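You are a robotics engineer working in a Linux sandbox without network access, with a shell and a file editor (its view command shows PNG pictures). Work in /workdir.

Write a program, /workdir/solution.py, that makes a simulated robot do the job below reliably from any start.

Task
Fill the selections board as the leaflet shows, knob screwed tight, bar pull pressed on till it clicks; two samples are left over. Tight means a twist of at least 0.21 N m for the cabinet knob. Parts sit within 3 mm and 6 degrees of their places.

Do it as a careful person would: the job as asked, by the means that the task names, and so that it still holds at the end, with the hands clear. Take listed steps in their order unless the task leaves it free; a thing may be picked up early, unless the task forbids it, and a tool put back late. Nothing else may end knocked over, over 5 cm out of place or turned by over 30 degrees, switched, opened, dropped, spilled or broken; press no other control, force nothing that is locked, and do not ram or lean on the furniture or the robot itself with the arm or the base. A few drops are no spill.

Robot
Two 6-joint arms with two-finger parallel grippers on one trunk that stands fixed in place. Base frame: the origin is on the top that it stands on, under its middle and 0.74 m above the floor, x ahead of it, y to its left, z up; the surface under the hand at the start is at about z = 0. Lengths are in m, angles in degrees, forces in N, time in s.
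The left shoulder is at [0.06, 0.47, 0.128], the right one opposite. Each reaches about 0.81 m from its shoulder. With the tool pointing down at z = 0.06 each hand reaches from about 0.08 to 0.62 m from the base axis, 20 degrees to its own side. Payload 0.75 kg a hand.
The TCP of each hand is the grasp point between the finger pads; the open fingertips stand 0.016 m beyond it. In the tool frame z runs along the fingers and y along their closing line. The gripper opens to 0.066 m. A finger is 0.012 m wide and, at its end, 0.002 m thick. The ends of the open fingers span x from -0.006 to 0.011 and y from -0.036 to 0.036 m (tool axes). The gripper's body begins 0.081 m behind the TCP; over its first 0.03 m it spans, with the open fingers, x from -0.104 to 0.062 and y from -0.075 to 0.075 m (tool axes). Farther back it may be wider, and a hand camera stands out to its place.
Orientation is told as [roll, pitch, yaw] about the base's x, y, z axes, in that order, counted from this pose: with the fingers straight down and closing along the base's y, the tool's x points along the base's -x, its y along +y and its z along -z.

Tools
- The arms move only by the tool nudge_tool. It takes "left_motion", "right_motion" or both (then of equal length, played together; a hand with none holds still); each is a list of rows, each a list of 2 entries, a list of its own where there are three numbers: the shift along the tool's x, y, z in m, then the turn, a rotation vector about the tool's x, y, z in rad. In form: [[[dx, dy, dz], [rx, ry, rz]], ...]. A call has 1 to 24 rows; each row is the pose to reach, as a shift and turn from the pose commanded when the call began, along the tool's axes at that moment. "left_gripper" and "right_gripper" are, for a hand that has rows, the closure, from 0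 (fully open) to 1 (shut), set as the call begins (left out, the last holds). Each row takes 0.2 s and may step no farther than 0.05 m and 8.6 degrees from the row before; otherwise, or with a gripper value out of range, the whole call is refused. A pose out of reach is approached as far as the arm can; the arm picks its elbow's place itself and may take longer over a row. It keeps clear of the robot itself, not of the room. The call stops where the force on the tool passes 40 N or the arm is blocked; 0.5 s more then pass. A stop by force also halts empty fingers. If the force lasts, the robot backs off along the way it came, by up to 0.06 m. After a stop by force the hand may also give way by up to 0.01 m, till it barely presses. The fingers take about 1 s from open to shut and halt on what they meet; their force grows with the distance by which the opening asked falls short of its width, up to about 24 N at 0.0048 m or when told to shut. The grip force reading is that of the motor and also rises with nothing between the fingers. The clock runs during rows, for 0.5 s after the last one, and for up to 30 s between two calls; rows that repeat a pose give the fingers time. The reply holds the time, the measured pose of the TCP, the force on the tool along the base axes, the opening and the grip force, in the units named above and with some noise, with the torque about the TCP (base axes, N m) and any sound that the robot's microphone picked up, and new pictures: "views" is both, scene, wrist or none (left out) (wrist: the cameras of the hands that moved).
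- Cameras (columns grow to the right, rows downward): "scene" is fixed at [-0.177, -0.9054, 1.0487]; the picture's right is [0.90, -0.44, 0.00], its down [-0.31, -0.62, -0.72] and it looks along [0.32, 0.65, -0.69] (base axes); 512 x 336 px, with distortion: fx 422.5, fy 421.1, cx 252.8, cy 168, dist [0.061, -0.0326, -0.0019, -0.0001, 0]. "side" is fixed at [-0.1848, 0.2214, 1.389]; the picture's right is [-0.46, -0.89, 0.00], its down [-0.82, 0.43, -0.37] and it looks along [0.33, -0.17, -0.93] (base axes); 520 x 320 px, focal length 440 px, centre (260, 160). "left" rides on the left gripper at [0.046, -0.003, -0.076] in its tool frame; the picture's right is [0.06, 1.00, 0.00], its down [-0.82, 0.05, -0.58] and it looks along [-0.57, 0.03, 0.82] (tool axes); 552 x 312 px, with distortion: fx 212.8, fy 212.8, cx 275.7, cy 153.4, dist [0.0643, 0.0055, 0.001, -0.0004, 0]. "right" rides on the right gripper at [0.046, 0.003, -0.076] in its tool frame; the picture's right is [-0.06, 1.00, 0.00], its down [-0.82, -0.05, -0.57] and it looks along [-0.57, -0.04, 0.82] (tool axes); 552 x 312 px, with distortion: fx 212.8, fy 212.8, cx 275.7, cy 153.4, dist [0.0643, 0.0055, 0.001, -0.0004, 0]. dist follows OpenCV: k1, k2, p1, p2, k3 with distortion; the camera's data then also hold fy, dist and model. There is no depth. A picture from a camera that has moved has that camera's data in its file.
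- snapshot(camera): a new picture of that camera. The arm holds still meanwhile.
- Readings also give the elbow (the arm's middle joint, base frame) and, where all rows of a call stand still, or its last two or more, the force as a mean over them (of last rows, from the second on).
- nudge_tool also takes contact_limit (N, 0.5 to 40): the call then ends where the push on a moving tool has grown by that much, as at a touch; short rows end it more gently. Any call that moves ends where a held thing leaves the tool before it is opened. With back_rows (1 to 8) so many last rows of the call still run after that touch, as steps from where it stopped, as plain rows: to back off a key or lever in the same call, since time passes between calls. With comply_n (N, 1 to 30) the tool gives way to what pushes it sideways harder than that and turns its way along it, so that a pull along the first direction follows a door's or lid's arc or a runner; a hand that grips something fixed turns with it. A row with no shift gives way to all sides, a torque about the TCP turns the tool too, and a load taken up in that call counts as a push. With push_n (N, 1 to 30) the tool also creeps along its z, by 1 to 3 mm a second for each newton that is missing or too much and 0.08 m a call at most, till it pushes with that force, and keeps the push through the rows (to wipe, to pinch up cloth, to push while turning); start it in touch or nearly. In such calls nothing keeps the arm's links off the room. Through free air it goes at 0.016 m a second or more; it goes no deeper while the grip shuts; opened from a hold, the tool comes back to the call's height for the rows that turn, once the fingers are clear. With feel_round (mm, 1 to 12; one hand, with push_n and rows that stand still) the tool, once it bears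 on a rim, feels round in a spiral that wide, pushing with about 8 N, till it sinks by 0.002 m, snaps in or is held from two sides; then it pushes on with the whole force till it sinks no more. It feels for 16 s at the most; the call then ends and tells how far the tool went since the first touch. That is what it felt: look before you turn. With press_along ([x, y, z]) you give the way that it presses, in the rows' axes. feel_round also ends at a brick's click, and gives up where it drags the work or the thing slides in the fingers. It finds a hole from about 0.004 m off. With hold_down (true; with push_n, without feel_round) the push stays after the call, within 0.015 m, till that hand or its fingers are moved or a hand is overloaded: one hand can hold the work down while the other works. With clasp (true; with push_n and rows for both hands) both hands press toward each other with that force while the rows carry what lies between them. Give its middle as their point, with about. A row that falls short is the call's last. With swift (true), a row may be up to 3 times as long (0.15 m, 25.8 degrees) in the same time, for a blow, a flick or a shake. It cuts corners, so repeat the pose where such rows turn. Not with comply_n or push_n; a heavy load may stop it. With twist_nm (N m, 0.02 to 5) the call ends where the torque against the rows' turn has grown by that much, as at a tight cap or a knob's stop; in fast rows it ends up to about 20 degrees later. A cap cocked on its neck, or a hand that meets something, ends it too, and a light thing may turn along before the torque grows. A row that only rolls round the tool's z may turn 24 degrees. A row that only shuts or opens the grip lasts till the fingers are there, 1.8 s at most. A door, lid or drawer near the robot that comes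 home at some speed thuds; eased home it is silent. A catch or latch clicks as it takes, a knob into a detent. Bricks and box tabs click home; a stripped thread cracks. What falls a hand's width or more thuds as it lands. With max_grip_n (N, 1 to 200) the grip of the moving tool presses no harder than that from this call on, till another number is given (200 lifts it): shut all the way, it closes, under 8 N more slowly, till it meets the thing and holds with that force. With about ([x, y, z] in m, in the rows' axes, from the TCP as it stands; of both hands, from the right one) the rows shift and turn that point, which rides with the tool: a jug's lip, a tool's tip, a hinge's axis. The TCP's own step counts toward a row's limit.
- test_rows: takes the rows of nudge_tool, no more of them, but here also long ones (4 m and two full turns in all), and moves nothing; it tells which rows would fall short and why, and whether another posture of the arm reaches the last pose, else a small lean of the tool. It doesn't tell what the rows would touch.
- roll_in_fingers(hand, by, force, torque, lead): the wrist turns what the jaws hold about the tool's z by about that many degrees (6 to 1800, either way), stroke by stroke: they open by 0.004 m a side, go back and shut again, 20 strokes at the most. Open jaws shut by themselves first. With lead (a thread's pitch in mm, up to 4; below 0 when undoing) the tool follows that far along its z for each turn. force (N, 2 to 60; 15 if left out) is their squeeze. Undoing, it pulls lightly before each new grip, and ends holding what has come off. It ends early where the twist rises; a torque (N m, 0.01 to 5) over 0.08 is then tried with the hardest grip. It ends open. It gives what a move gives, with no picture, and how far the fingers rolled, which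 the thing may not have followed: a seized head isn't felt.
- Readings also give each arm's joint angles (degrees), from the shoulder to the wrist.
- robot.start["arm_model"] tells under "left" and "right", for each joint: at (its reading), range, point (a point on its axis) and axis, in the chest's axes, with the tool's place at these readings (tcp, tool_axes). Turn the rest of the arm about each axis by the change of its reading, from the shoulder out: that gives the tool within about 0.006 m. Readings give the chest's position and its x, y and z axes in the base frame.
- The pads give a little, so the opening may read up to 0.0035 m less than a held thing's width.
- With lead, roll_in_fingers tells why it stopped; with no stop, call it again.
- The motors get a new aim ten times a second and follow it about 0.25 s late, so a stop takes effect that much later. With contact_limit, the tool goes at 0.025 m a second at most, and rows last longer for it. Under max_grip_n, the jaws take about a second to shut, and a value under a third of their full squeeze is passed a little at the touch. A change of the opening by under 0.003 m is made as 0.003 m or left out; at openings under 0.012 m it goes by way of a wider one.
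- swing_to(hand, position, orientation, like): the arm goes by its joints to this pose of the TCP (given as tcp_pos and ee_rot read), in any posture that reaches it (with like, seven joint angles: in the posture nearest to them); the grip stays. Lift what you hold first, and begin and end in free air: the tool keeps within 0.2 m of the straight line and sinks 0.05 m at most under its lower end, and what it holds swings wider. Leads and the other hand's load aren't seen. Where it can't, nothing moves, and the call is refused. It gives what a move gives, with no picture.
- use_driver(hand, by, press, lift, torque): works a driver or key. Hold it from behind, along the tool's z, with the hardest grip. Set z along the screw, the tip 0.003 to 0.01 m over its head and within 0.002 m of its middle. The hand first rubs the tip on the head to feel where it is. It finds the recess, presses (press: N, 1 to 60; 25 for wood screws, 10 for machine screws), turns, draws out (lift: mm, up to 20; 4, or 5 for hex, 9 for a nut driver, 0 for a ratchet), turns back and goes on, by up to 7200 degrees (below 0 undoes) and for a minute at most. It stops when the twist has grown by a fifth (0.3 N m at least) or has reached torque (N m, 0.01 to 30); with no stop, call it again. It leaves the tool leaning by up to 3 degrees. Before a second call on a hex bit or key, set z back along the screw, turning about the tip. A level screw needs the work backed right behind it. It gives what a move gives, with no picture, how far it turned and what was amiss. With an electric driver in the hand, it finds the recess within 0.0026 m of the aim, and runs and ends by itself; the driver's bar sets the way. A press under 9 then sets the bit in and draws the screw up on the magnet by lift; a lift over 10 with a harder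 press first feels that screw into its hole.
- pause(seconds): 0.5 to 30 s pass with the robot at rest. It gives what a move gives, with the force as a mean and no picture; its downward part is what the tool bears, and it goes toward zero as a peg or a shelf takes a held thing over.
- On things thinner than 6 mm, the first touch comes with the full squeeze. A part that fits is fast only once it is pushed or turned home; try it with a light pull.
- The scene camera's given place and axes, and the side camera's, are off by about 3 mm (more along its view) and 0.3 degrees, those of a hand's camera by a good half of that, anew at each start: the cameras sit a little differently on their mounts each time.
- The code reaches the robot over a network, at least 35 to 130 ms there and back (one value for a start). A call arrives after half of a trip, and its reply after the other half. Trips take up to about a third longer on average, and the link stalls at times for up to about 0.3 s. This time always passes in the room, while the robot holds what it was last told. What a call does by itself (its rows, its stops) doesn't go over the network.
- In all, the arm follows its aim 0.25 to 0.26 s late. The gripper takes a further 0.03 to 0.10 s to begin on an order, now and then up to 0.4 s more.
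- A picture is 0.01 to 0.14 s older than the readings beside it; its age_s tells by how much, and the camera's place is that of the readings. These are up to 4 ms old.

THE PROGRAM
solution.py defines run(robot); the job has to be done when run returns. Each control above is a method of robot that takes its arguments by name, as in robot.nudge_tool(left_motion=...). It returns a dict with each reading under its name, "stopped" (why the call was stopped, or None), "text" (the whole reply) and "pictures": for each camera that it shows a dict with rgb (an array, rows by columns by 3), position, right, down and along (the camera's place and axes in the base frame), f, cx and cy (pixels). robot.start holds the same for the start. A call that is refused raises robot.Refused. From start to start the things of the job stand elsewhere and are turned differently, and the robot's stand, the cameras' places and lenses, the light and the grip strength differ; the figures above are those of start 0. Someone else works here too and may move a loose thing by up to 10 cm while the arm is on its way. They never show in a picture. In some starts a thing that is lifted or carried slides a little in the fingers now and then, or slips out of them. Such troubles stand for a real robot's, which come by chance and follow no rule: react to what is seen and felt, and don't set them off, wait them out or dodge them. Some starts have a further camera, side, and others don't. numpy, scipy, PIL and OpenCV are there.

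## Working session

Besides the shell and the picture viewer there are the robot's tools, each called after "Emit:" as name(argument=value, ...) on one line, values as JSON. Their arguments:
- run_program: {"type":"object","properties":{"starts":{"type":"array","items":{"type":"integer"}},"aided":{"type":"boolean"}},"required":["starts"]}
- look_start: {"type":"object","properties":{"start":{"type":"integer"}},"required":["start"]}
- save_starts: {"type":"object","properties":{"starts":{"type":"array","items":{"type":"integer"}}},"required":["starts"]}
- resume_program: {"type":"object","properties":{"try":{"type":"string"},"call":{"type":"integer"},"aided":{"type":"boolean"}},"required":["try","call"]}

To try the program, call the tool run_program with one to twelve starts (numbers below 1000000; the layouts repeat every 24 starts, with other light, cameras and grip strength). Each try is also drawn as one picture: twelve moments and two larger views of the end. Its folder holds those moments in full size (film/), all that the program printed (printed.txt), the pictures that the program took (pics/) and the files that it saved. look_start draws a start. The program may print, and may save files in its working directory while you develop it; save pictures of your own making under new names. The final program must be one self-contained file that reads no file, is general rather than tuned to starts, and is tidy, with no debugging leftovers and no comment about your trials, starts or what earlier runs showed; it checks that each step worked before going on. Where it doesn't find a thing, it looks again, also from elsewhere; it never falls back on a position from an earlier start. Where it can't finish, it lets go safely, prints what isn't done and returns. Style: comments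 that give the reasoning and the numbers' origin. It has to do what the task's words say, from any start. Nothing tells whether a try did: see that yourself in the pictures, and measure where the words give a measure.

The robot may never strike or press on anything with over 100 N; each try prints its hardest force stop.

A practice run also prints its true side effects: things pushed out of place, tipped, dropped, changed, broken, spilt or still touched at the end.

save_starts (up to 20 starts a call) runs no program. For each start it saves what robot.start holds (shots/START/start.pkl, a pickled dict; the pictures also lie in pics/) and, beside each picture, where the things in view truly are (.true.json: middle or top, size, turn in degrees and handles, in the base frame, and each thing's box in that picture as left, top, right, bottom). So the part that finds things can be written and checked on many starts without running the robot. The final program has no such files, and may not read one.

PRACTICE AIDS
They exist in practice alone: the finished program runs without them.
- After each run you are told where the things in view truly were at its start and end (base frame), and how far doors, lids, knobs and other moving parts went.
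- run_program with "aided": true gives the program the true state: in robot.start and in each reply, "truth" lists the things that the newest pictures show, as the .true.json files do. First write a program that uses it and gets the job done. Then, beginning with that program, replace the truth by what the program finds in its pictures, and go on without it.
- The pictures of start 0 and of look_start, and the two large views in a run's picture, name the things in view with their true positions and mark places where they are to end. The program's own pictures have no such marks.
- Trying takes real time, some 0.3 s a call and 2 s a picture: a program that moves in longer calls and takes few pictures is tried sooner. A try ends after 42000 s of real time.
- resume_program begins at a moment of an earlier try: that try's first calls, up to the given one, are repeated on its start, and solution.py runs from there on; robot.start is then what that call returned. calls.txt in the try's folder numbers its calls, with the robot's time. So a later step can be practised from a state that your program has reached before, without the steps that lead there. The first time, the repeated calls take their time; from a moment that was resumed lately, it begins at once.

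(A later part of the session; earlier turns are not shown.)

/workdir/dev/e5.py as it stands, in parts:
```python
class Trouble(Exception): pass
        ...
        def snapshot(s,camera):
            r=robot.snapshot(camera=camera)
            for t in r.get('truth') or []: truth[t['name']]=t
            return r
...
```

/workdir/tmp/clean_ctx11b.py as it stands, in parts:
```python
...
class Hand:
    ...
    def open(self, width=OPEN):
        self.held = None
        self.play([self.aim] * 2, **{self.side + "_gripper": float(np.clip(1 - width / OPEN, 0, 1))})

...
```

View /workdir/tmp/a.png

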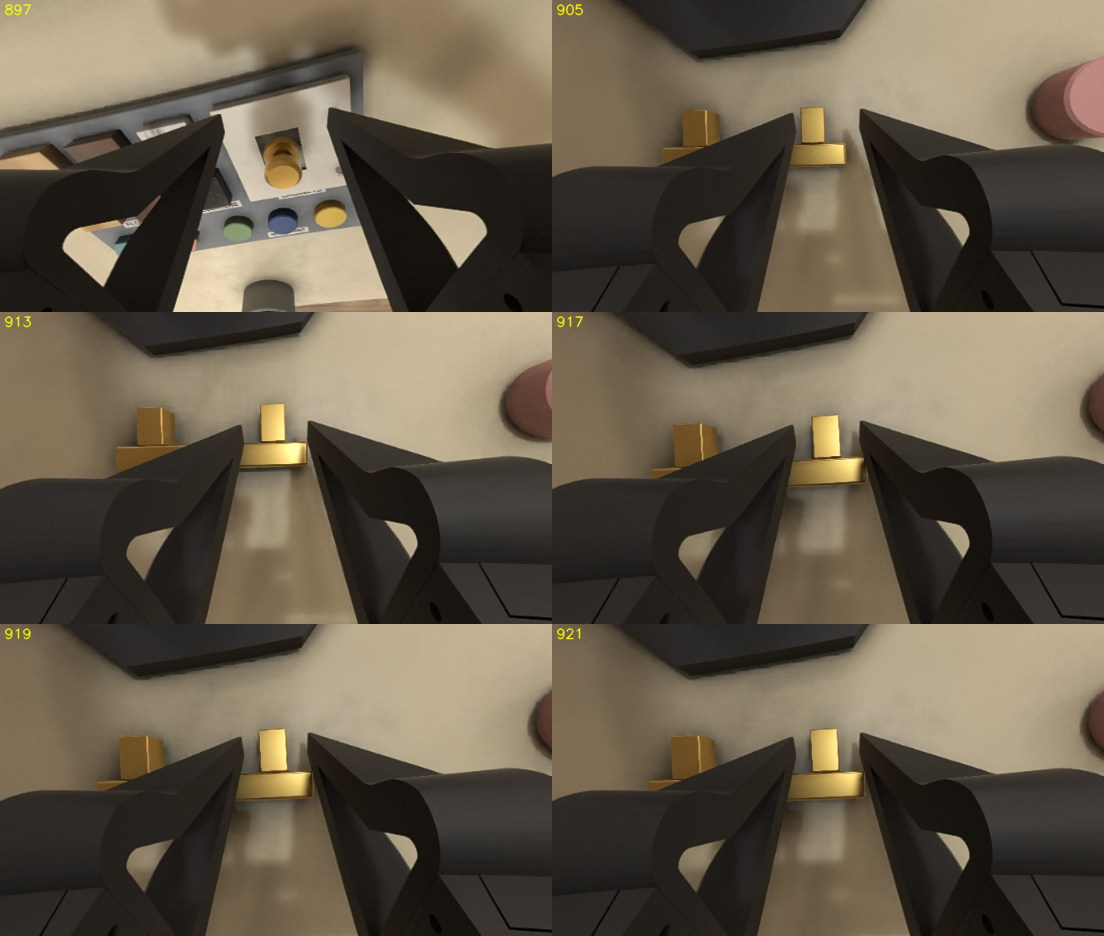

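```bash
cd /workdir && head -3 runs/036_start144/moves.txt | cut -c1-200; python3 - <<'E'
import glob,re,numpy as np
rows=[]
for f in sorted(glob.glob('/workdir/runs/03[3-9]*/moves.txt')+glob.glob('/workdir/runs/04*/moves.txt')):
    for l in open(f):
        m=re.match(r'(\d+) ([\d.]+) nudge (\w) (\d+) (\{.*?\}) \[(.*?)\] \[(.*?)\] ([\d.]+)',l)
        if m:
            p=np.array(eval(m[6]));F=np.array(eval(m[7]));sh=np.array([0.06,0.47 if m[3]=='l' else -0.47])
            rows.append((np.linalg.norm(F),f.split('/')[-2],int(m[1]),m[3],int(m[4]),p,F,np.linalg.norm(p[:2]-sh),float(m[8])))
big=[r for r in rows if r[4]>=10]
print(len(big))
for lo,hi in ((0,.16),(.16,.19),(.19,.22),(.22,.26),(.26,.35),(.35,.7)):
    s=np.array([r[0] for r in big if lo<=r[7]<hi])
    if len(s): print(lo,hi,len(s),np.percentile(s,[50,90,99,100]).round(1))
for r in sorted(big,key=lambda r:-r[0])[:22]: print(round(r[0],1),*r[1:7],round(r[7],3),r[8])
E
```

```text
1 2.0 nudge r 7 {} [0.3417, -0.4174, 0.2497] [9.4, 2.4, 3.3] 0.066 []
2 4.5 nudge l 10 {} [0.3404, 0.4174, 0.2487] [9.5, -2.1, 5.3] 0.066 []
3 7.5 nudge l 12 {} [0.2214, 0.1006, 0.2399] [-4.6, 10.3, -7.1] 0.066 []
8055
0 0.16 72 [5.7 6.3 7.9 8.2]
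0.16 0.19 151 [ 5.1  6.   7.3 22.5]
0.19 0.22 92 [5.2 6.1 8.8 8.8]
0.22 0.26 364 [ 5.9  9.2 10.1 10.3]
0.26 0.35 1118 [ 6.8 10.7 12.2 13.3]
0.35 0.7 6258 [ 5.  12.4 18.8 31.5]
31.5 036_start144 265 r 23 [0.2314 0.1166 0.0779] [ 5.9 30.9 -0.1] 0.611 0.0409
30.5 033_start102 266 r 23 [0.2284 0.123  0.0637] [ 5.4 30.  -0.4] 0.616 0.0411
29.4 033_start103 1051 r 17 [ 0.4434 -0.0317  0.0423] [18.3 23.  -0.1] 0.582 0.0499
29.1 033_start103 974 r 18 [ 0.4458 -0.0316  0.0436] [18.8 22.2  0.6] 0.584 0.0499
29.0 035_start130 331 r 10 [0.1759 0.0918 0.0716] [ 6.1 28.3  0.6] 0.574 0.06
28.8 036_start147 340 r 23 [0.2335 0.1141 0.0742] [ 5.9 28.2 -0.2] 0.609 0.041
28.5 033_start103 972 r 17 [ 0.439  -0.034   0.0338] [18.4 21.8 -0.9] 0.578 0.0499
28.2 033_start103 1050 r 17 [ 0.4419 -0.0335  0.0368] [18.  21.7 -1.1] 0.58 0.0499
27.8 035_start124 265 r 18 [0.227  0.1251 0.0583] [ 5.  27.3  0.1] 0.618 0.041
27.5 036_start152 352 r 10 [0.1761 0.0968 0.0698] [ 5.  27.   0.3] 0.579 0.0599
27.4 033_start103 1137 r 17 [ 0.4384 -0.0328  0.0325] [17.  21.4 -1.2] 0.578 0.0499
26.0 035_start129 205 l 17 [ 0.3227 -0.0169  0.0421] [ 12.  -22.9   2.4] 0.553 0.044
25.9 033_start103 1134 r 17 [ 0.4411 -0.032   0.0425] [17.3 19.3  0.1] 0.581 0.0499
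25.4 033_start103 1048 r 17 [ 0.4422 -0.032   0.0426] [16.5 19.3  0.3] 0.581 0.0499
25.3 033_start104 292 r 17 [0.2276 0.1247 0.0423] [ 4.7 24.8  2.2] 0.618 0.0408
24.9 035_start129 207 l 17 [ 0.3228 -0.0159  0.0447] [ 11.1 -22.3   0.3] 0.552 0.044
23.7 036_start152 283 r 23 [0.2562 0.1095 0.1359] [ -5.2 -22.5  -5.4] 0.612 0.0409
23.7 035_start136 264 r 17 [0.2332 0.1168 0.0426] [ 4.5 23.1  2.6] 0.612 0.041
23.4 033_start102 311 r 23 [0.2413 0.0584 0.0973] [ -6.8 -21.8  -5. ] 0.559 0.0409
23.2 033_start104 213 l 17 [ 0.3776 -0.0069  0.0472] [ 13.  -18.7   4.6] 0.573 0.0444
23.1 035_start129 200 l 17 [ 0.3248 -0.0174  0.0475] [ 10.3 -18.2   9.9] 0.555 0.044
23.0 033_start99 338 r 23 [0.2593 0.0988 0.1293] [ -6.1 -21.7  -4.8] 0.603 0.041
```

```bash
cd /workdir; cat > solution.py <<'E'
def run(robot):
    print(robot.start['text'][:1800])
    print([t for t in robot.start.get('truth') or [] if t['name']=='bar pull'])
    robot.snapshot(camera='right');robot.snapshot(camera='scene')
E
python3 - <<'E'
import glob,re,numpy as np
for f in sorted(glob.glob('/workdir/runs/03[3-9]*/moves.txt')+glob.glob('/workdir/runs/04*/moves.txt')):
    for l in open(f):
        m=re.match(r'(\d+) ([\d.]+) nudge (\w) (\d+) (\{.*?\}) \[(.*?)\] \[(.*?)\] ([\d.]+)',l)
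        if m:
            p=np.array(eval(m[6]));F=np.array(eval(m[7]));sh=np.array([0.06,0.47 if m[3]=='l' else -0.47])
            if np.linalg.norm(p[:2]-sh)<0.3 and (np.linalg.norm(F)>14): print(f.split('/')[-2],l[:160].strip())
E
```

```text
033_start103 527 901.0 nudge r 16 {} [0.084, -0.3026, 0.0236] [-0.2, -0.8, 22.5] 0.0362 []
```

Emit:
resume_program(try="044_start227", call=861, aided=true)

```text
start 227: the program ran to its end; ended at 1535 s after 2 calls; force stops 1, the hardest at 45 N; side effects: door pull is still touched; picture: runs/045_start227/film.png
truly, at the start (base frame, m): oak flooring sample middle [0.224, 0.413, 0.01], turned 164.0 degrees; walnut flooring sample middle [0.4, 0.228, 0.01], turned 95.0 degrees; marble counter sample middle [0.071, 0.3, 0.01], turned -123.0 degrees; granite counter sample middle [0.187, 0.229, 0.01], turned 112.0 degrees; teal hexagon tile middle [0.455, -0.399, 0.009], turned 169.0 degrees; orange hexagon tile middle [0.279, -0.239, 0.009], turned -64.0 degrees; green paint puck middle [0.355, -0.45, 0.009], turned -30.0 degrees; blue paint puck middle [0.101, -0.23, 0.009], turned 13.0 degrees; yellow paint puck middle [0.498, -0.221, 0.009], turned 150.0 degrees; knob backplate middle [0.354, -0.337, 0.005], turned 11.0 degrees; cabinet knob middle [0.428, -0.482, 0.015], turned -7.0 degrees; bar pull middle [0.214, -0.412, 0.007], turned -5.0 degrees; pink paint puck middle [0.222, -0.31, 0.009], turned -90.0 degrees; selections board middle [0.305, -0.01, 0.023], turned -90.0 degrees; ash flooring sample middle [0.36, 0.3, 0.01], turned -90.0 degrees; selections leaflet middle [0.6, 0.079, 0.133], turned -84.0 degrees
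truly, at the end (base frame, m): oak flooring sample middle [0.345, 0.125, 0.022], turned 90.0 degrees; walnut flooring sample middle [0.345, 0.058, 0.022], turned 90.0 degrees; marble counter sample middle [0.377, -0.01, 0.022], turned 90.0 degrees; granite counter sample middle [0.313, -0.01, 0.022], turned 180.0 degrees; teal hexagon tile middle [0.237, 0.125, 0.021], turned 90.0 degrees; orange hexagon tile middle [0.237, 0.059, 0.021], turned 90.0 degrees; green paint puck middle [0.237, -0.022, 0.021], turned 119.0 degrees; blue paint puck middle [0.237, -0.081, 0.021], turned 78.0 degrees; yellow paint puck middle [0.237, -0.141, 0.021], turned -33.0 degrees; knob backplate middle [0.345, -0.104, 0.03], turned 72.0 degrees; cabinet knob middle [0.345, -0.105, 0.05], turned 128.0 degrees; bar pull middle [0.215, -0.483, 0.007], turned 22.0 degrees; pink paint puck middle [0.222, -0.31, 0.009], turned -90.0 degrees; ash flooring sample middle [0.36, 0.3, 0.01], turned -90.0 degrees; selections board middle [0.305, -0.01, 0.023], turned -90.0 degrees; porch column middle [0.428, 0.795, 0.024], turned -90.0 degrees
time_s: 1535.1
left_tcp_pos: [0.3465, 0.4256, 0.2496]
left_ee_rot: [0.7, -2.3, -1.5]
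left_ft_force: [0.0, -0.1, 0.4]
left_ft_torque: [0.01, -0.02, -0.01]
left_width: 0.066
left_gripper_force: 0.1
left_joint angles: [9.5, -14.5, 0.0, 101.5, -1.0, 90.9, 8.0]
left_elbow: [0.043, 0.473, 0.4331]
right_tcp_pos: [0.2223, -0.4508, 0.0244]
right_ee_rot: [0.0, 37.1, -8.6]
right_ft_force: [-2.2, -0.4, 2.4]
right_ft_torque: [0.05, -0.36, -0.07]
right_width: 0.0309
right_gripper_force: 0.0
right_joint angles: [0.3, 6.9, 0.0, 134.7, 5.5, 75.3, 5.6]
right_elbow: [0.1551, -0.47, 0.4191]
right joints allow a turn about the tool's z of: [170.0, -180.0]
chest position: [-0.0, 0.0, 0.1281]
chest axes: [[1.0, 0.0, 0.0], [0.0, 1.0, -0.0001], [0.0, 0.0001, 1.0]]
stops so far: 1, the hardest at 45 N
stopped in row 17 (right hand): the force on the tool passed its limit at 45 N (the readings are from after the stop); the commanded pose is now the measured one
[{'name': 'bar pull', 'centre': [0.215, -0.483, 0.007], 'size': [0.013, 0.1, 0.033], 'yaw': 26.0, 'tilt': 90, 'foot_top_z': [0.0, 0.013]}]
```

```bash
cd /workdir && cp tmp/clean_ctx11b.py solution.py; cp -r src tmp/src_ctx11b; grep -v '#D$' src/40_parts.py | sed -n '128,168p;215,295p'; grep -v '#D$' src/45_search.py | sed -n '36,130p'; grep -n 'rests\|\.width' src/*.py | grep -v '#D$' | cut -c1-150
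```

```text
def bevelled(polygon, height, bevel, foot=0.0):
    """A prism with its upper and lower edges bevelled; the polygon's corners must be alike."""
    sides = unit(np.roll(polygon, -1, axis=0) - polygon)
    before = np.roll(sides, 1, axis=0)
    inner = polygon + bevel * unit(sides - before) / np.sqrt((1 + sides[0] @ before[0]) / 2)
    return stack((inner, foot), (polygon, foot + bevel), (polygon, height - bevel), (inner, height))


def disc(diameter):
    return regular(diameter, 32)


class Part:
    """A loose thing. Its frame is that of its seated attitude, the origin under its middle."""

    def __init__(self, name, colour, body, period, width, rests=(pose(),)):
        self.name, self.colour, self.body = name, colour, body
        self.period = period  # the turn about z after which it looks the same; 0 if round
        self.width = width  # between the fingers
        self.rests = rests  # the ways in which it can lie on a level top
        self.height = body.high[2]
        self.pose = None  # where it was last seen
        self.seated = False

    def off(self, T, seat):
        """At T, how far its highest corner is above where it belongs, and its middle beside that."""
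        gaps = apply(T, self.body.corners) - apply(seat, self.body.corners)
        return gaps[:, 2].max(), np.linalg.norm(gaps.mean(axis=0)[:2])

    def lowest(self, T):
        return apply(T, self.body.corners)[:, 2].min()

    def twins(self):
        """The turns that leave it the same, for a round part in steps of 15 degrees."""
        return flat_pose(0, 0, 0, np.arange(0, 2 * np.pi - 1e-6, self.period or 15 * DEG))


POST = 32 * MM  # from the pull's middle to each of its posts

                uv = view.pixels(apply(inverse(view.pose) @ poses, points))
                clear = view.clear(uv)
                sums[k] += (view.chance(part.colour, uv) * clear).sum(axis=1)
                counts[k] += clear.sum(axis=1)
                sizes[k] += len(points)
    inner, outer = sums / np.maximum(counts, 1)
    return (inner - outer) * np.minimum(counts / (0.25 * sizes + 1), 1).prod(axis=0)


def edge_scores(part, views, T, poses):
    """For poses near T, from 0 to 1: how much do the pictures change across the part's edges?"""
    sums, counts = np.zeros((2, len(poses)))
    for view in views:
        edges = seen_edges(part, view, T)
        _, normal = view.normals(inverse(view.pose) @ T, edges)
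        uv = view.pixels(apply(inverse(view.pose) @ poses, edges.points))
        rise = np.linalg.norm(sample(view.opponents, uv + 0.6 * normal)
                              - sample(view.opponents, uv - 0.6 * normal), axis=-1)
        sums += (view.clear(uv) * rise / (rise + 0.08)).sum(axis=1)
        counts += view.clear(uv).sum(axis=1)
    return sums / np.maximum(counts, 25)


def edge_and_colour_scores(part, views, T, poses):
    return edge_scores(part, views, T, poses) + 0.3 * colour_scores(part, views, T, poses)


def search_edges(part, views, T, frame, spread):
    """The pose within about spread of T at which the part's edges and colour show best."""
    free = np.eye(6)[np.asarray(spread) > 0]
    step = evolve(lambda steps, _: edge_and_colour_scores(part, views, T, stepped(T, frame, steps @ free)),
                  free @ spread, 5, 1500, 300)
    return stepped(T, frame, step @ free)


def match_colour(part, views, T, frame, spread, rounds=5):
    """The pose within about spread of T whose outline best rings the part's colour."""
    free = np.eye(6)[np.asarray(spread) > 0]
    step = evolve(lambda steps, _: colour_scores(part, views, T, stepped(T, frame, steps @ free)),
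                  free @ spread, rounds, 100 * len(free), 40 * len(free))
    T = stepped(T, frame, step @ free)
    return T, colour_scores(part, views, T, T[None])[0]


def match_edges(part, views, T, frame, spread, start=None, sunk=-1.0, creases=False):
    """The pose within about spread of T that fits the pictures' edges, sought from start.

    With it comes the share of its outline, and of its creases if asked, that lies on an edge.
    The part's edges up to the height sunk are taken to be hidden in a recess."""
    spread = np.maximum(spread, 1e-7)
    step = np.zeros(6) if start is None else difference(inverse(frame) @ start @ inverse(T) @ frame, pose())
    for reach in (3, 2.5, 2, 1.5):
        now, matches = stepped(T, frame, step), []
        for view in views:
            edges = seen_edges(part, view, now)
            uv, normal = view.normals(inverse(view.pose) @ now, edges)
            seen = view.clear(uv) & (edges.points[:, 2] > sunk)
            if seen.any():
                steps, rise = profiles(view.opponents, uv[seen], normal[seen], reach)
                offset, height = nearest_peak(steps, np.linalg.norm(rise, axis=-1), reach)
                matches.append((view, edges[seen], uv[seen] + offset[:, None] * normal[seen],
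                                normal[seen], np.clip(height / 0.1, 0, 1) * (height > 0.035)))
        if not matches:
            return T, 0.0
        trust = np.concatenate([match[4] for match in matches])
        counted = creases | (np.concatenate([match[1].labels for match in matches]) == 1)

        def misses(steps):
            poses = stepped(T, frame, step + steps)
            return np.hstack([((view.pixels(apply(inverse(view.pose) @ poses, edges.points)) - found)
                               * normal).sum(axis=-1) for view, edges, found, normal, _ in matches])

        for _ in range(3):
            miss, jacobian = slopes(misses, 6)
            weight = trust / (1 + (miss / (0.35 * reach)) ** 2)
            step = step - np.linalg.solve(jacobian.T @ (jacobian * weight[:, None]) + np.diag(spread**-2),
                                          jacobian.T @ (weight * miss) + step / spread**2)
        share = ((abs(miss) < 0.9) & (trust > 0) & counted).sum() / max(counted.sum(), 25)
    return stepped(T, frame, step), share


            clear = view.clear(inner) & view.clear(outer)
            for paper in ("marble", "ash"):  # in the light, and in shade
                sums += (view.chance(paper, inner) - view.chance(paper, outer)) * clear
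            counts += clear
        return (sums / (counts + 0.5)).mean(axis=1)

    step = evolve(score, np.array([0.06, 0.1, 12 * DEG]), 8, 2500, 400)
    return moved(guess, step @ np.eye(6)[[0, 1, 5]]), score(step[None], 8)[0]


def hide(view, body, T):
    """Mask the pixels that a body covers."""
    local = apply(inverse(view.pose) @ T, body.points)
    uv = view.pixels(local[local[:, 2] > 0.2 * np.linalg.norm(local, axis=1)])
    if len(uv):
        cv2.fillConvexPoly(view.hidden, cv2.convexHull(np.round(uv).astype(np.int32)), 1)


def worth(view, points):
    """How well a view shows these places: near and from above is best."""
    sight = view.pose[:3, 3] - points
    distance = np.linalg.norm(sight, axis=-1)
    return view.clear(view.project(points)) * np.clip(sight[..., 2] / distance, 0, 1) ** 3 / distance


def plan_maps(views, colours, heights):
    """The chance of each colour over the table's plan, at these heights, as all views see it."""
    points = np.dstack([PLAN, np.broadcast_to(heights, PLAN.shape[:2])])
    sums, total = dict.fromkeys(colours, 0.0), 0.3
    for view in views:
        uv, weight = view.project(points), worth(view, points)
        total = total + weight
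        for colour in colours:
            sums[colour] = sums[colour] + weight * view.chance(colour, uv)
    return {colour: np.float32(sums[colour] / total) for colour in colours}


def plan_matches(part, rest, chance, free, count):
    """The free places and the yaws at which the part's plan best rings a patch of this chance."""
    period = part.period if rest[2, 2] > 0.5 else 2 * np.pi
    half = int(part.body.radius / CELL) + 6
    yaws, responses = np.arange(0, max(period, 1e-3) - 1e-6, 12 * DEG), []
    for yaw in yaws:
        inside = np.zeros((2 * half + 1, 2 * half + 1), np.uint8)
        for corners in part.body.pieces:
            cells = apply(flat_pose(0, 0, 0, yaw) @ rest, corners)[:, 1::-1] / CELL + half
            cv2.fillConvexPoly(inside, cv2.convexHull(np.round(cells * 16).astype(np.int32)), 1, shift=4)
        ring = cv2.dilate(inside, cv2.getStructuringElement(cv2.MORPH_ELLIPSE, (9, 9))) - inside
        # The ring counts double, so that the border of a large patch, such as an arm, is no match.
        kernel = np.float32(inside / inside.sum() - 2 * (ring / ring.sum()))
        responses.append(cv2.filter2D(chance, -1, kernel) * free)
    response, which, matches = np.max(responses, axis=0), np.argmax(responses, axis=0), []
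    while len(matches) < count and response.max() > 0.1:
        cell = np.unravel_index(response.argmax(), response.shape)
        matches.append((PLAN[cell], yaws[which[cell]]))
        response[np.linalg.norm(PLAN - PLAN[cell], axis=-1) < 35 * MM] = 0
    if period and not part.period:  # a round part that has toppled has too round a plan to show its yaw
        return [(at, yaw) for at, _ in matches for yaw in yaws[::3]]
    return matches


def hole_shows(part, views, T):
    """From 0 to 1, how clearly the middle of a part's top is darker than its surroundings."""
    rings = [np.c_[regular(across, 12), np.full(12, part.height)] for across in (3 * MM, 17 * MM)]
    contrasts = []
    for view in views:
        uv = view.project(apply(T, np.array(rings)))
        if view.clear(uv).all():
            inner, outer = sample(view.opponents, uv)[..., 0]
            contrasts.append(1 - inner.min() / (np.percentile(outer, 25) + 0.02))
    return np.clip((np.mean(contrasts) - 0.1) / 0.2, 0, 1) if contrasts else 0.5


def fit_resting(part, views, T, reach, tilt=0.0):
    """The pose within about reach of T of a part at rest, and a score from 0 to 2."""
    frame = pose(apply(T, part.body.middle[None])[0])
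    yaw = 6 * DEG if part.period else 15 * DEG * (T[2, 2] < 0.5)
    # In a single view, colour alone cannot tell a part that is high from one that is near.
    rise = 1.5 * MM * (len(views) > 1) + 0.02 * tilt
    T, _ = match_colour(part, views, T, frame, np.array([reach, reach, rise, tilt, tilt, yaw]))
    frame = pose(apply(T, part.body.middle[None])[0])
    T, share = match_edges(part, views, T, frame, np.array([4 * MM, 4 * MM, 3 * MM, tilt, tilt, yaw]))
    score = share + colour_scores(part, views, T, T[None])[0]
    if part.name in ("backplate", "knob", "yellow") and T[2, 2] > 0.5:  # alike but for the plate's hole
        score -= 0.6 * abs(hole_shows(part, views, T) - (part.name == "backplate"))
    return T, score


def best_views(views, at, count=4):
    """The views that show the surroundings of a place best."""
    ring = at + np.c_[regular(50 * MM, 8), np.zeros(8)]
    worths = np.array([worth(view, ring).mean() for view in views])
    return [views[k] for k in np.argsort(-worths)[:count] if worths[k] > 0.25 * worths.max()]


src/10_geometry.py:4:So everything rests on the hand cameras, and on fitting known shapes to their pictures:
src/40_parts.py:145:    def __init__(self, name, colour, body, period, width, rests=(pose(),)):
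src/40_parts.py:148:        self.width = width  # between the fingers
src/40_parts.py:149:        self.rests = rests  # the ways in which it can lie on a level top
src/48_scene.py:80:            for rest in part.rests:
src/50_hand.py:56:        self.width = reply[self.side + "_width"]
src/50_hand.py:132:        view.hidden = finger_mask(view, self.mount(), self.width)
src/50_hand.py:172:        if self.held and self.width < self.held.width - 5 * MM:
src/60_plan.py:84:    lying = part.rests[1][:3, :3].T
src/60_plan.py:136:            widths = part.width + np.array([18, 12, 8]) * MM
src/60_plan.py:159:        rests = part.rests[:1] if part.pose[2, 2] > 0.5 else part.rests  # what stands is not laid down
src/60_plan.py:160:        return [flat_pose(*at, 0, yaw) @ rest for at in np.unique(chosen, axis=0) for rest in rests
src/60_plan.py:223:        points = np.vstack([finger_points(hand.width), apply(hand.grip, hand.held.body.points)])
src/60_plan.py:235:        points = np.vstack([HOUSING, finger_points(hand.width)[::2]])
src/70_job.py:49:    mount, share = fit_fingers(view, hand.camera_read, hand.width)
src/70_job.py:289:        if not -4 * MM < hand.width - part.width < 1.5 * MM:
src/70_job.py:469:            if not -4.5 * MM < hand.width - knob.width < 1.5 * MM:
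src/70_job.py:501:                hand.open(hand.width + 12 * MM)
src/70_job.py:512:        self.withdraw(hand, hand.width + 12 * MM)
```

```bash
cd /workdir && grep -h '#D$' src/70_job.py src/48_scene.py | cut -c1-170 | head -30; for f in runs/0[2-4]*/log.txt; do grep -A14 'slipped out' $f | grep -E 'slipped|survey|T\[' | head -4 | cut -c1-170 | sed "s|^|$(basename $(dirname $f)) |"; done | grep -v survey | head -60
```

```text
        log('calibrated', hand.side, hand.calibrate(), hand.base()[:3, 3] * 1000)  #D
                if path is None: log('survey skips', hand.side, look)  #D
        log_survey(self.scene)  #D
                    log('find board', mmd(difference(view.pose @ inverse(camera), self.scene.board)), share)  #D
        log('loose', part.name, mmd(difference(found, part.pose)), round(score, 2), fit=(part.name, found))  #D
        log('  held', mmd(difference(hand.grip, hand.first_grip)), np.array(merits), np.array([last[1], slid[1]]), fit=(part.name, view.tool @ hand.grip))  #D
            log('  board', doubt, mmd(difference(view.pose @ inverse(camera) @ self.scene.seat(part), self.scene.seat(part))), round(share, 2))  #D
            log('  at', fit=(part.name, scene.board @ seat)); DATA[-1]['in_board'] = view.pose  #D
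            log('  fit', mmd(difference(found, seat)), round(share, 2), round(fits[-1][0], 2))  #D
        log('seated', part.name, mmd(difference(found, seat)), round(score, 2), 'rise', round(rise * 1000, 1), truth(part.name), fit=(part.name, scene.board @ found))  #D
        log('take', part.name, hand.side, mmd(miss), descent.count)  #D
        log('way out', self.planner.way_out(hand) * 1000)  #D
        log('put', part.name, mmd(difference(hand.tool @ hand.grip, hold.pose)))  #D
                log(' hover', mmd(miss))  #D
            log('landed', mmd(difference(hand.tool @ hand.grip, goal(entry) @ hand.grip)), hand.force, unloaded)  #D
            log('pushed', part.name, mmd(difference(hand.tool @ hand.grip, goal(entry) @ hand.grip)), hand.force, hand.heard)  #D
            log_true(self, hand, view, part, scene.board @ above(seat, entry))  #D
            log('  rise', round((rise - entry) * 1000, 1), round(aside * 1000, 1))  #D
            log('plan', part.name, taking.hand.side, round(taking.cost, 1), 'lean', lean_of(taking.tool), lean_of(giving.tool), 'open', mmd([taking.opening, giving.openin
            log(' press', mmd(difference(hand.tool, hold.tool)), hand.force, hand.heard)  #D
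            log(' stroke', stopped, round(hand.twist, 3), hand.width, hand.force, truth('knob'))  #D
        log(' twists', friction, np.array(twists))  #D
            log(' regrip', mmd(difference(hand.tool, hold.tool)))  #D
            log(' after', mmd(difference(hand.tool, hold.tool)), truth('knob'))  #D
                log('TROUBLE', trouble, truth(part.name), '' if isinstance(trouble, Trouble) else traceback.format_exc())  #D
                part.score = score  #D
        self.candidates = candidates  #D
021_start7 540 TROUBLE the backplate has slipped out of the fingers T[  34. -122.   35.] y-153.0 t180
022_start12 702 TROUBLE the pull has slipped out of the fingers T[ 110. -243.    7.] y75.0 t90
022_start5 164 TROUBLE the knob has slipped out of the fingers T[  24. -103.   56.] y-86.0 t0
022_start9 143 TROUBLE the knob has slipped out of the fingers T[ -28. -450.   15.] y-30.0 t0
022_start9 526 TROUBLE the knob has slipped out of the fingers T[  19. -122.   55.] y-119.0 t0
024_start12 145 TROUBLE the knob has slipped out of the fingers T[  66. -318.   15.] y-15.0 t0
026_start10 850 TROUBLE the pull has slipped out of the fingers T[  97. -324.    7.] y178.0 t90
026_start4 787 TROUBLE the pull has slipped out of the fingers T[-308. -199.    7.] y26.0 t90
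026_start4 890 TROUBLE the pull has slipped out of the fingers T[ 125. -321.   17.] y-87.0 t0
026_start6 148 TROUBLE the walnut has slipped out of the fingers T[-53. 234.  10.] y-79.0 t0
027_start24 311 TROUBLE the orange has slipped out of the fingers 
027_start26 232 TROUBLE the granite has slipped out of the fingers 
028_start41 842 TROUBLE the pull has slipped out of the fingers 
028_start50 568 TROUBLE the knob has slipped out of the fingers 
029_start44 272 TROUBLE the teal has slipped out of the fingers 
031_start70 305 TROUBLE the teal has slipped out of the fingers T[129.  58.  22.] y124.0 t80
031_start70 384 TROUBLE a pose is out of the right arm's reach T[121.  55.  20.] y142.0 t42
031_start71 111 TROUBLE the oak has slipped out of the fingers T[-56. 416.  10.] y-104.0 t0
031_start76 372 TROUBLE the green has slipped out of the fingers T[-68. -12.  21.] y-37.0 t0
033_start102 388 TROUBLE the blue has slipped out of the fingers 
035_start127 416 TROUBLE the orange has slipped out of the fingers  
036_start145 148 TROUBLE the walnut has slipped out of the fingers  
036_start145 770 TROUBLE the pull has slipped out of the fingers  
036_start159 282 TROUBLE the teal has slipped out of the fingers  
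```

```bash
cd /workdir && sed -n 60,127p src/40_parts.py; grep -n -A6 '^def tool_axes\|^def turn\|^def shifted\|^def pose' src/10_geometry.py; cat dev/layouts.py | head -40; cat dev/show.py; cat dev/sum.sh
```

```text
    def __init__(self, *pieces, spacing=2.5 * MM):
        self.pieces = [grid.reshape(-1, 3) for grid in pieces]
        self.corners = np.concatenate(self.pieces)
        self.low, self.high = self.corners.min(axis=0), self.corners.max(axis=0)
        self.middle = (self.low + self.high) / 2
        self.radius = np.linalg.norm(self.corners - self.middle, axis=1).max()
        rows, self.planes = [], []
        for grid, corners in zip(pieces, self.pieces):
            ahead = np.roll(grid, -1, axis=1)
            walls = unit(np.cross(ahead[1:] - grid[1:], grid[1:] - grid[:-1]))
            cap = np.broadcast_to(UP, walls[:1].shape)
            faces = np.concatenate([-cap, walls, cap])
            level = (grid, ahead, faces[:-1], faces[1:])
            rising = (grid[:-1], grid[1:], np.roll(walls, 1, axis=1), walls)
            for group in (level, rising):
                for a, b, one, other in zip(*(x.reshape(-1, 3) for x in group)):
                    count = max(1, int(np.linalg.norm((b - a) / spacing)))
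                    rows += [(a + (k + 0.5) / count * (b - a), unit(b - a), one, other)
                             for k in range(count)]
            normals = np.vstack([-UP, walls.reshape(-1, 3), UP])
            self.planes.append((normals, (corners @ normals.T).max(axis=0)))
        # Points along all edges, each with the edge's direction and the two faces that meet there.
        self.points, self.tangents, self.one, self.other = np.array(rows).transpose(1, 0, 2)

    def distances(self, points):
        """How far each point is from the body, a little less off its corners; below zero inside."""
        gaps = [(points @ normals.T - offsets).max(axis=-1) for normals, offsets in self.planes]
        return np.min(gaps, axis=0)

    def pierced(self, points, eye, beyond, margin=-0.2 * MM):
        """Whether the sight lines to points meet a piece before them, or (beyond) anywhere."""
        hit = np.zeros(len(points), bool)
        for normals, offsets in self.planes:
            gap, rate = offsets + margin - normals @ eye, (points - eye) @ normals.T + 1e-12
            enter = np.where(rate < 0, gap / rate, 0).max(axis=1)
            leave = np.where(rate > 0, gap / rate, np.inf if beyond else 1).min(axis=1)
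            hit |= enter < leave
        return hit

    def edges(self, eye):
        """The outline (label 1) and the sharp creases (label 0) as seen from eye."""
        sight = eye - self.points
        one, other = (sight * self.one).sum(axis=1) > 0, (sight * self.other).sum(axis=1) > 0
        outline = (one != other) & ~self.pierced(self.points, eye, True)
        crease = (one & other & ((self.one * self.other).sum(axis=1) < 0.9)
                  & ~self.pierced(self.points, eye, False))
        across = unit(np.cross(self.tangents, sight))
        across *= np.sign((across * (self.one + self.other)).sum(axis=1, keepdims=True))
        return Edges(self.points, self.tangents, across, outline.astype(int))[outline | crease]

    def tops(self, eye, up, gap):
        """Points gap inside the rims of the upturned faces that are seen from eye."""
        face, beside = np.vstack([self.one, self.other]), np.vstack([self.other, self.one])
        points = np.vstack([self.points, self.points])
        cosine = (face * beside).sum(axis=1, keepdims=True)
        keep = ((face @ up > 0.8) & ((unit(eye - points) * face).sum(axis=1) > 0.2)
                & (cosine[:, 0] < 0.9))
        points = (points - gap * unit(beside - cosine * face))[keep]
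        return points[~self.pierced(points, eye, False)]


def stack(*rings):
    """A piece of a body from (polygon, height) pairs."""
    return np.array([np.c_[polygon, np.full(len(polygon), z)] for polygon, z in rings])


def prism(polygon, height, foot=0.0):
    return stack((polygon, foot), (polygon, height))
29:def pose(position=(0, 0, 0), rotation=np.eye(3)):
30-    position, rotation = np.asarray(position, float), np.asarray(rotation, float)
31-    out = np.zeros(np.broadcast_shapes(position.shape[:-1], rotation.shape[:-2]) + (4, 4))
32-    out[..., :3, :3], out[..., :3, 3], out[..., 3, 3] = rotation, position, 1
33-    return out
34-
35-
--
45:def turn(axis, angle):
46-    """Rotation about axis 0, 1 or 2."""
47-    c, s = np.cos(angle), np.sin(angle)
48-    i, j = (axis + 1) % 3, (axis + 2) % 3
49-    out = np.zeros(np.shape(angle) + (3, 3))
50-    out[..., axis, axis] = 1
51-    out[..., i, i], out[..., i, j], out[..., j, i], out[..., j, j] = c, -s, s, c
--
71:def shifted(T, shift):
72-    return pose(T[:3, 3] + shift, T[:3, :3])
73-
74-
75-def difference(A, B):
76-    """The step for which moved(B, step) is A."""
77-    spin = A[..., :3, :3] @ np.swapaxes(B[..., :3, :3], -1, -2)
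--
89:def tool_axes(yaw, lean=0.0):
90-    """Fingers down, yawed, then leaning toward the side that the hand's camera looks to."""
91-    return turn(2, yaw) @ turn(1, -lean) @ TOOL_DOWN
92-
93-
94-def wrap(angle, period=2 * np.pi):
95-    return (angle + period / 2) % period - period / 2
exec(open('/workdir/dev/load.py').read())
import json
def layout(n):
    T={}
    for f in glob.glob(f'/workdir/shots/{n}/pics/*.true.json'):
        for t in json.load(open(f))['things']: T[short(t['name'])]=t
    return T
def start_of(n): return pickle.load(open(f'/workdir/shots/{n}/start.pkl','rb'))
def scene_of(n):
    T=layout(n);B=np.array(T['board']['centre'])*[1,1,0]
    st=start_of(n);sh=[Chain(st,s).shoulder for s in('left','right')]
    class R: start=st
    H=[Hand(R,s) for s in('left','right')]
    for h in H: h.base_guess=pose(-B)
    S=Scene(H)
    for k,p in S.parts.items():
        if k in T: p.pose=true_pose(p,T[k],B)
    c=np.array(T['leaflet']['centre'])-B
    S.leaflet=flat_pose(c[0],c[1],0,(T['leaflet']['yaw']+90)*DEG)@pose([-0.0965,0,0])
    S.map_table(np.ones(PLAN.shape[:2],np.float32))
    return S,B,st,T
def plot(S,extra=(),scale=330):
    im=np.full((int(0.9*scale),int(1.4*scale),3),235,np.uint8)
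    def px(P): return np.round(np.c_[(0.7-P[:,1])*scale,(0.45-P[:,0])*scale]).astype(np.int32)
    cv2.polylines(im,[px(np.array([[0.41,0.59],[0.41,-0.59],[-0.5,-0.59],[-0.5,0.59]]))],True,(150,150,150))
    col=dict(oak=(220,160,80),walnut=(110,60,30),marble=(255,255,255),granite=(20,20,20),ash=(150,150,150),teal=(0,140,140),orange=(240,100,0),green=(60,160,60),blue=(30,60,200),yellow=(240,220,0),pink=(240,130,170),backplate=(190,150,0),knob=(255,0,0),pull=(190,150,0))
    for body,T in S.robot+S.board_bodies()[:2]+[(LEAFLET,S.leaflet)]:
        for c in body.pieces: cv2.polylines(im,[cv2.convexHull(px(apply(T,c)))],True,(80,80,80))
    for k,p in S.parts.items():
        if p.pose is not None:
            for c in p.body.pieces: cv2.fillConvexPoly(im,cv2.convexHull(px(apply(p.pose,c))),col[k])
    for body,T in extra:
        for c in body.pieces: cv2.polylines(im,[cv2.convexHull(px(apply(T,c)))],True,(255,0,255))
    return im
if __name__=='__main__':
    ims=[]
    for n in range(24):
        S,B,st,T=scene_of(n);ims.append(plot(S));print(n,B[:2],[k for k,p in S.parts.items() if p.pose is None],T['leaflet']['yaw'],np.round(np.array(T['leaflet']['centre'])-B,3)[:2],[np.round(Chain(st,s).shoulder,3) for s in('left','right')][0])
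    mont(ims,'/workdir/tmp/a.png',4)
exec(open('/workdir/dev/load.py').read())
from PIL import Image
PARTS=make_parts()
def load(run):
    D=pickle.load(open(f'/workdir/runs/{run}/data.pkl','rb'))
    files=sorted(f for f in glob.glob(f'/workdir/runs/{run}/pics/*.png') if not f.split('/')[-1].startswith('000'))
    files.sort(key=lambda f:int(f.split('/')[-1].split('_')[0]))
    assert len(files)==len(D),(len(files),len(D))
    for d,f in zip(D,files): d['file']=f
    return {d['n']:d for d in D}
def view(d):
    d['rgb']=np.array(Image.open(d['file']).convert('RGB'));v=view_of(d);v.tool=d['tool']
    if d['table'] is not None: read_colours(v,d['table'])
    return v
def overlay(d,scale=2,board=False):
    v=view(d);im=cv2.resize(np.clip(v.rgb*1.3,0,255).astype(np.uint8),None,fx=scale,fy=scale,interpolation=cv2.INTER_CUBIC)
    for name,T in d.get('fits',[]):
        e=seen_edges(PARTS[name],v,T);uv=v.project(apply(T,e.points))
        for p,l,k in zip((uv+0.5)*scale-0.5,e.labels,v.clear(uv)):
            if k: cv2.circle(im,tuple(int(x) for x in np.round(p*16)),14,(255,0,0) if l else (0,255,0),-1,cv2.LINE_AA,4)
    return im
if __name__=='__main__':
    D=load(sys.argv[1]);ns=[int(a) for a in sys.argv[2:]]
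    ns=[min(D,key=lambda k:abs(k-n)) for n in ns]
    mont([overlay(D[n],2 if len(ns)<=4 else 1) for n in ns],'/workdir/tmp/a.png',2 if len(ns)<=4 else 3,labels=ns)
#!/bin/bash
# short digest of debug runs
cd /workdir
for r in runs/$1_start*; do echo "== $r $(grep -c . $r/log.txt)"; grep -E "TROUBLE|!!|MISSING|refused|skips|find board" $r/log.txt | grep -vE "heard: snap|torque grew" | sed -E 's/ +/ /g' | cut -c1-170; echo "tries: $(grep pushed $r/log.txt | awk '{print substr($3,1,4)}' | uniq -c | awk '{printf "%s%s ",$2,$1}') takes: $(grep -c ' take ' $r/log.txt)"; grep twists $r/log.txt | sed -E 's/ +/ /g' | awk '{print "twist n",NF-3,$(NF-1),$NF}'; done
```

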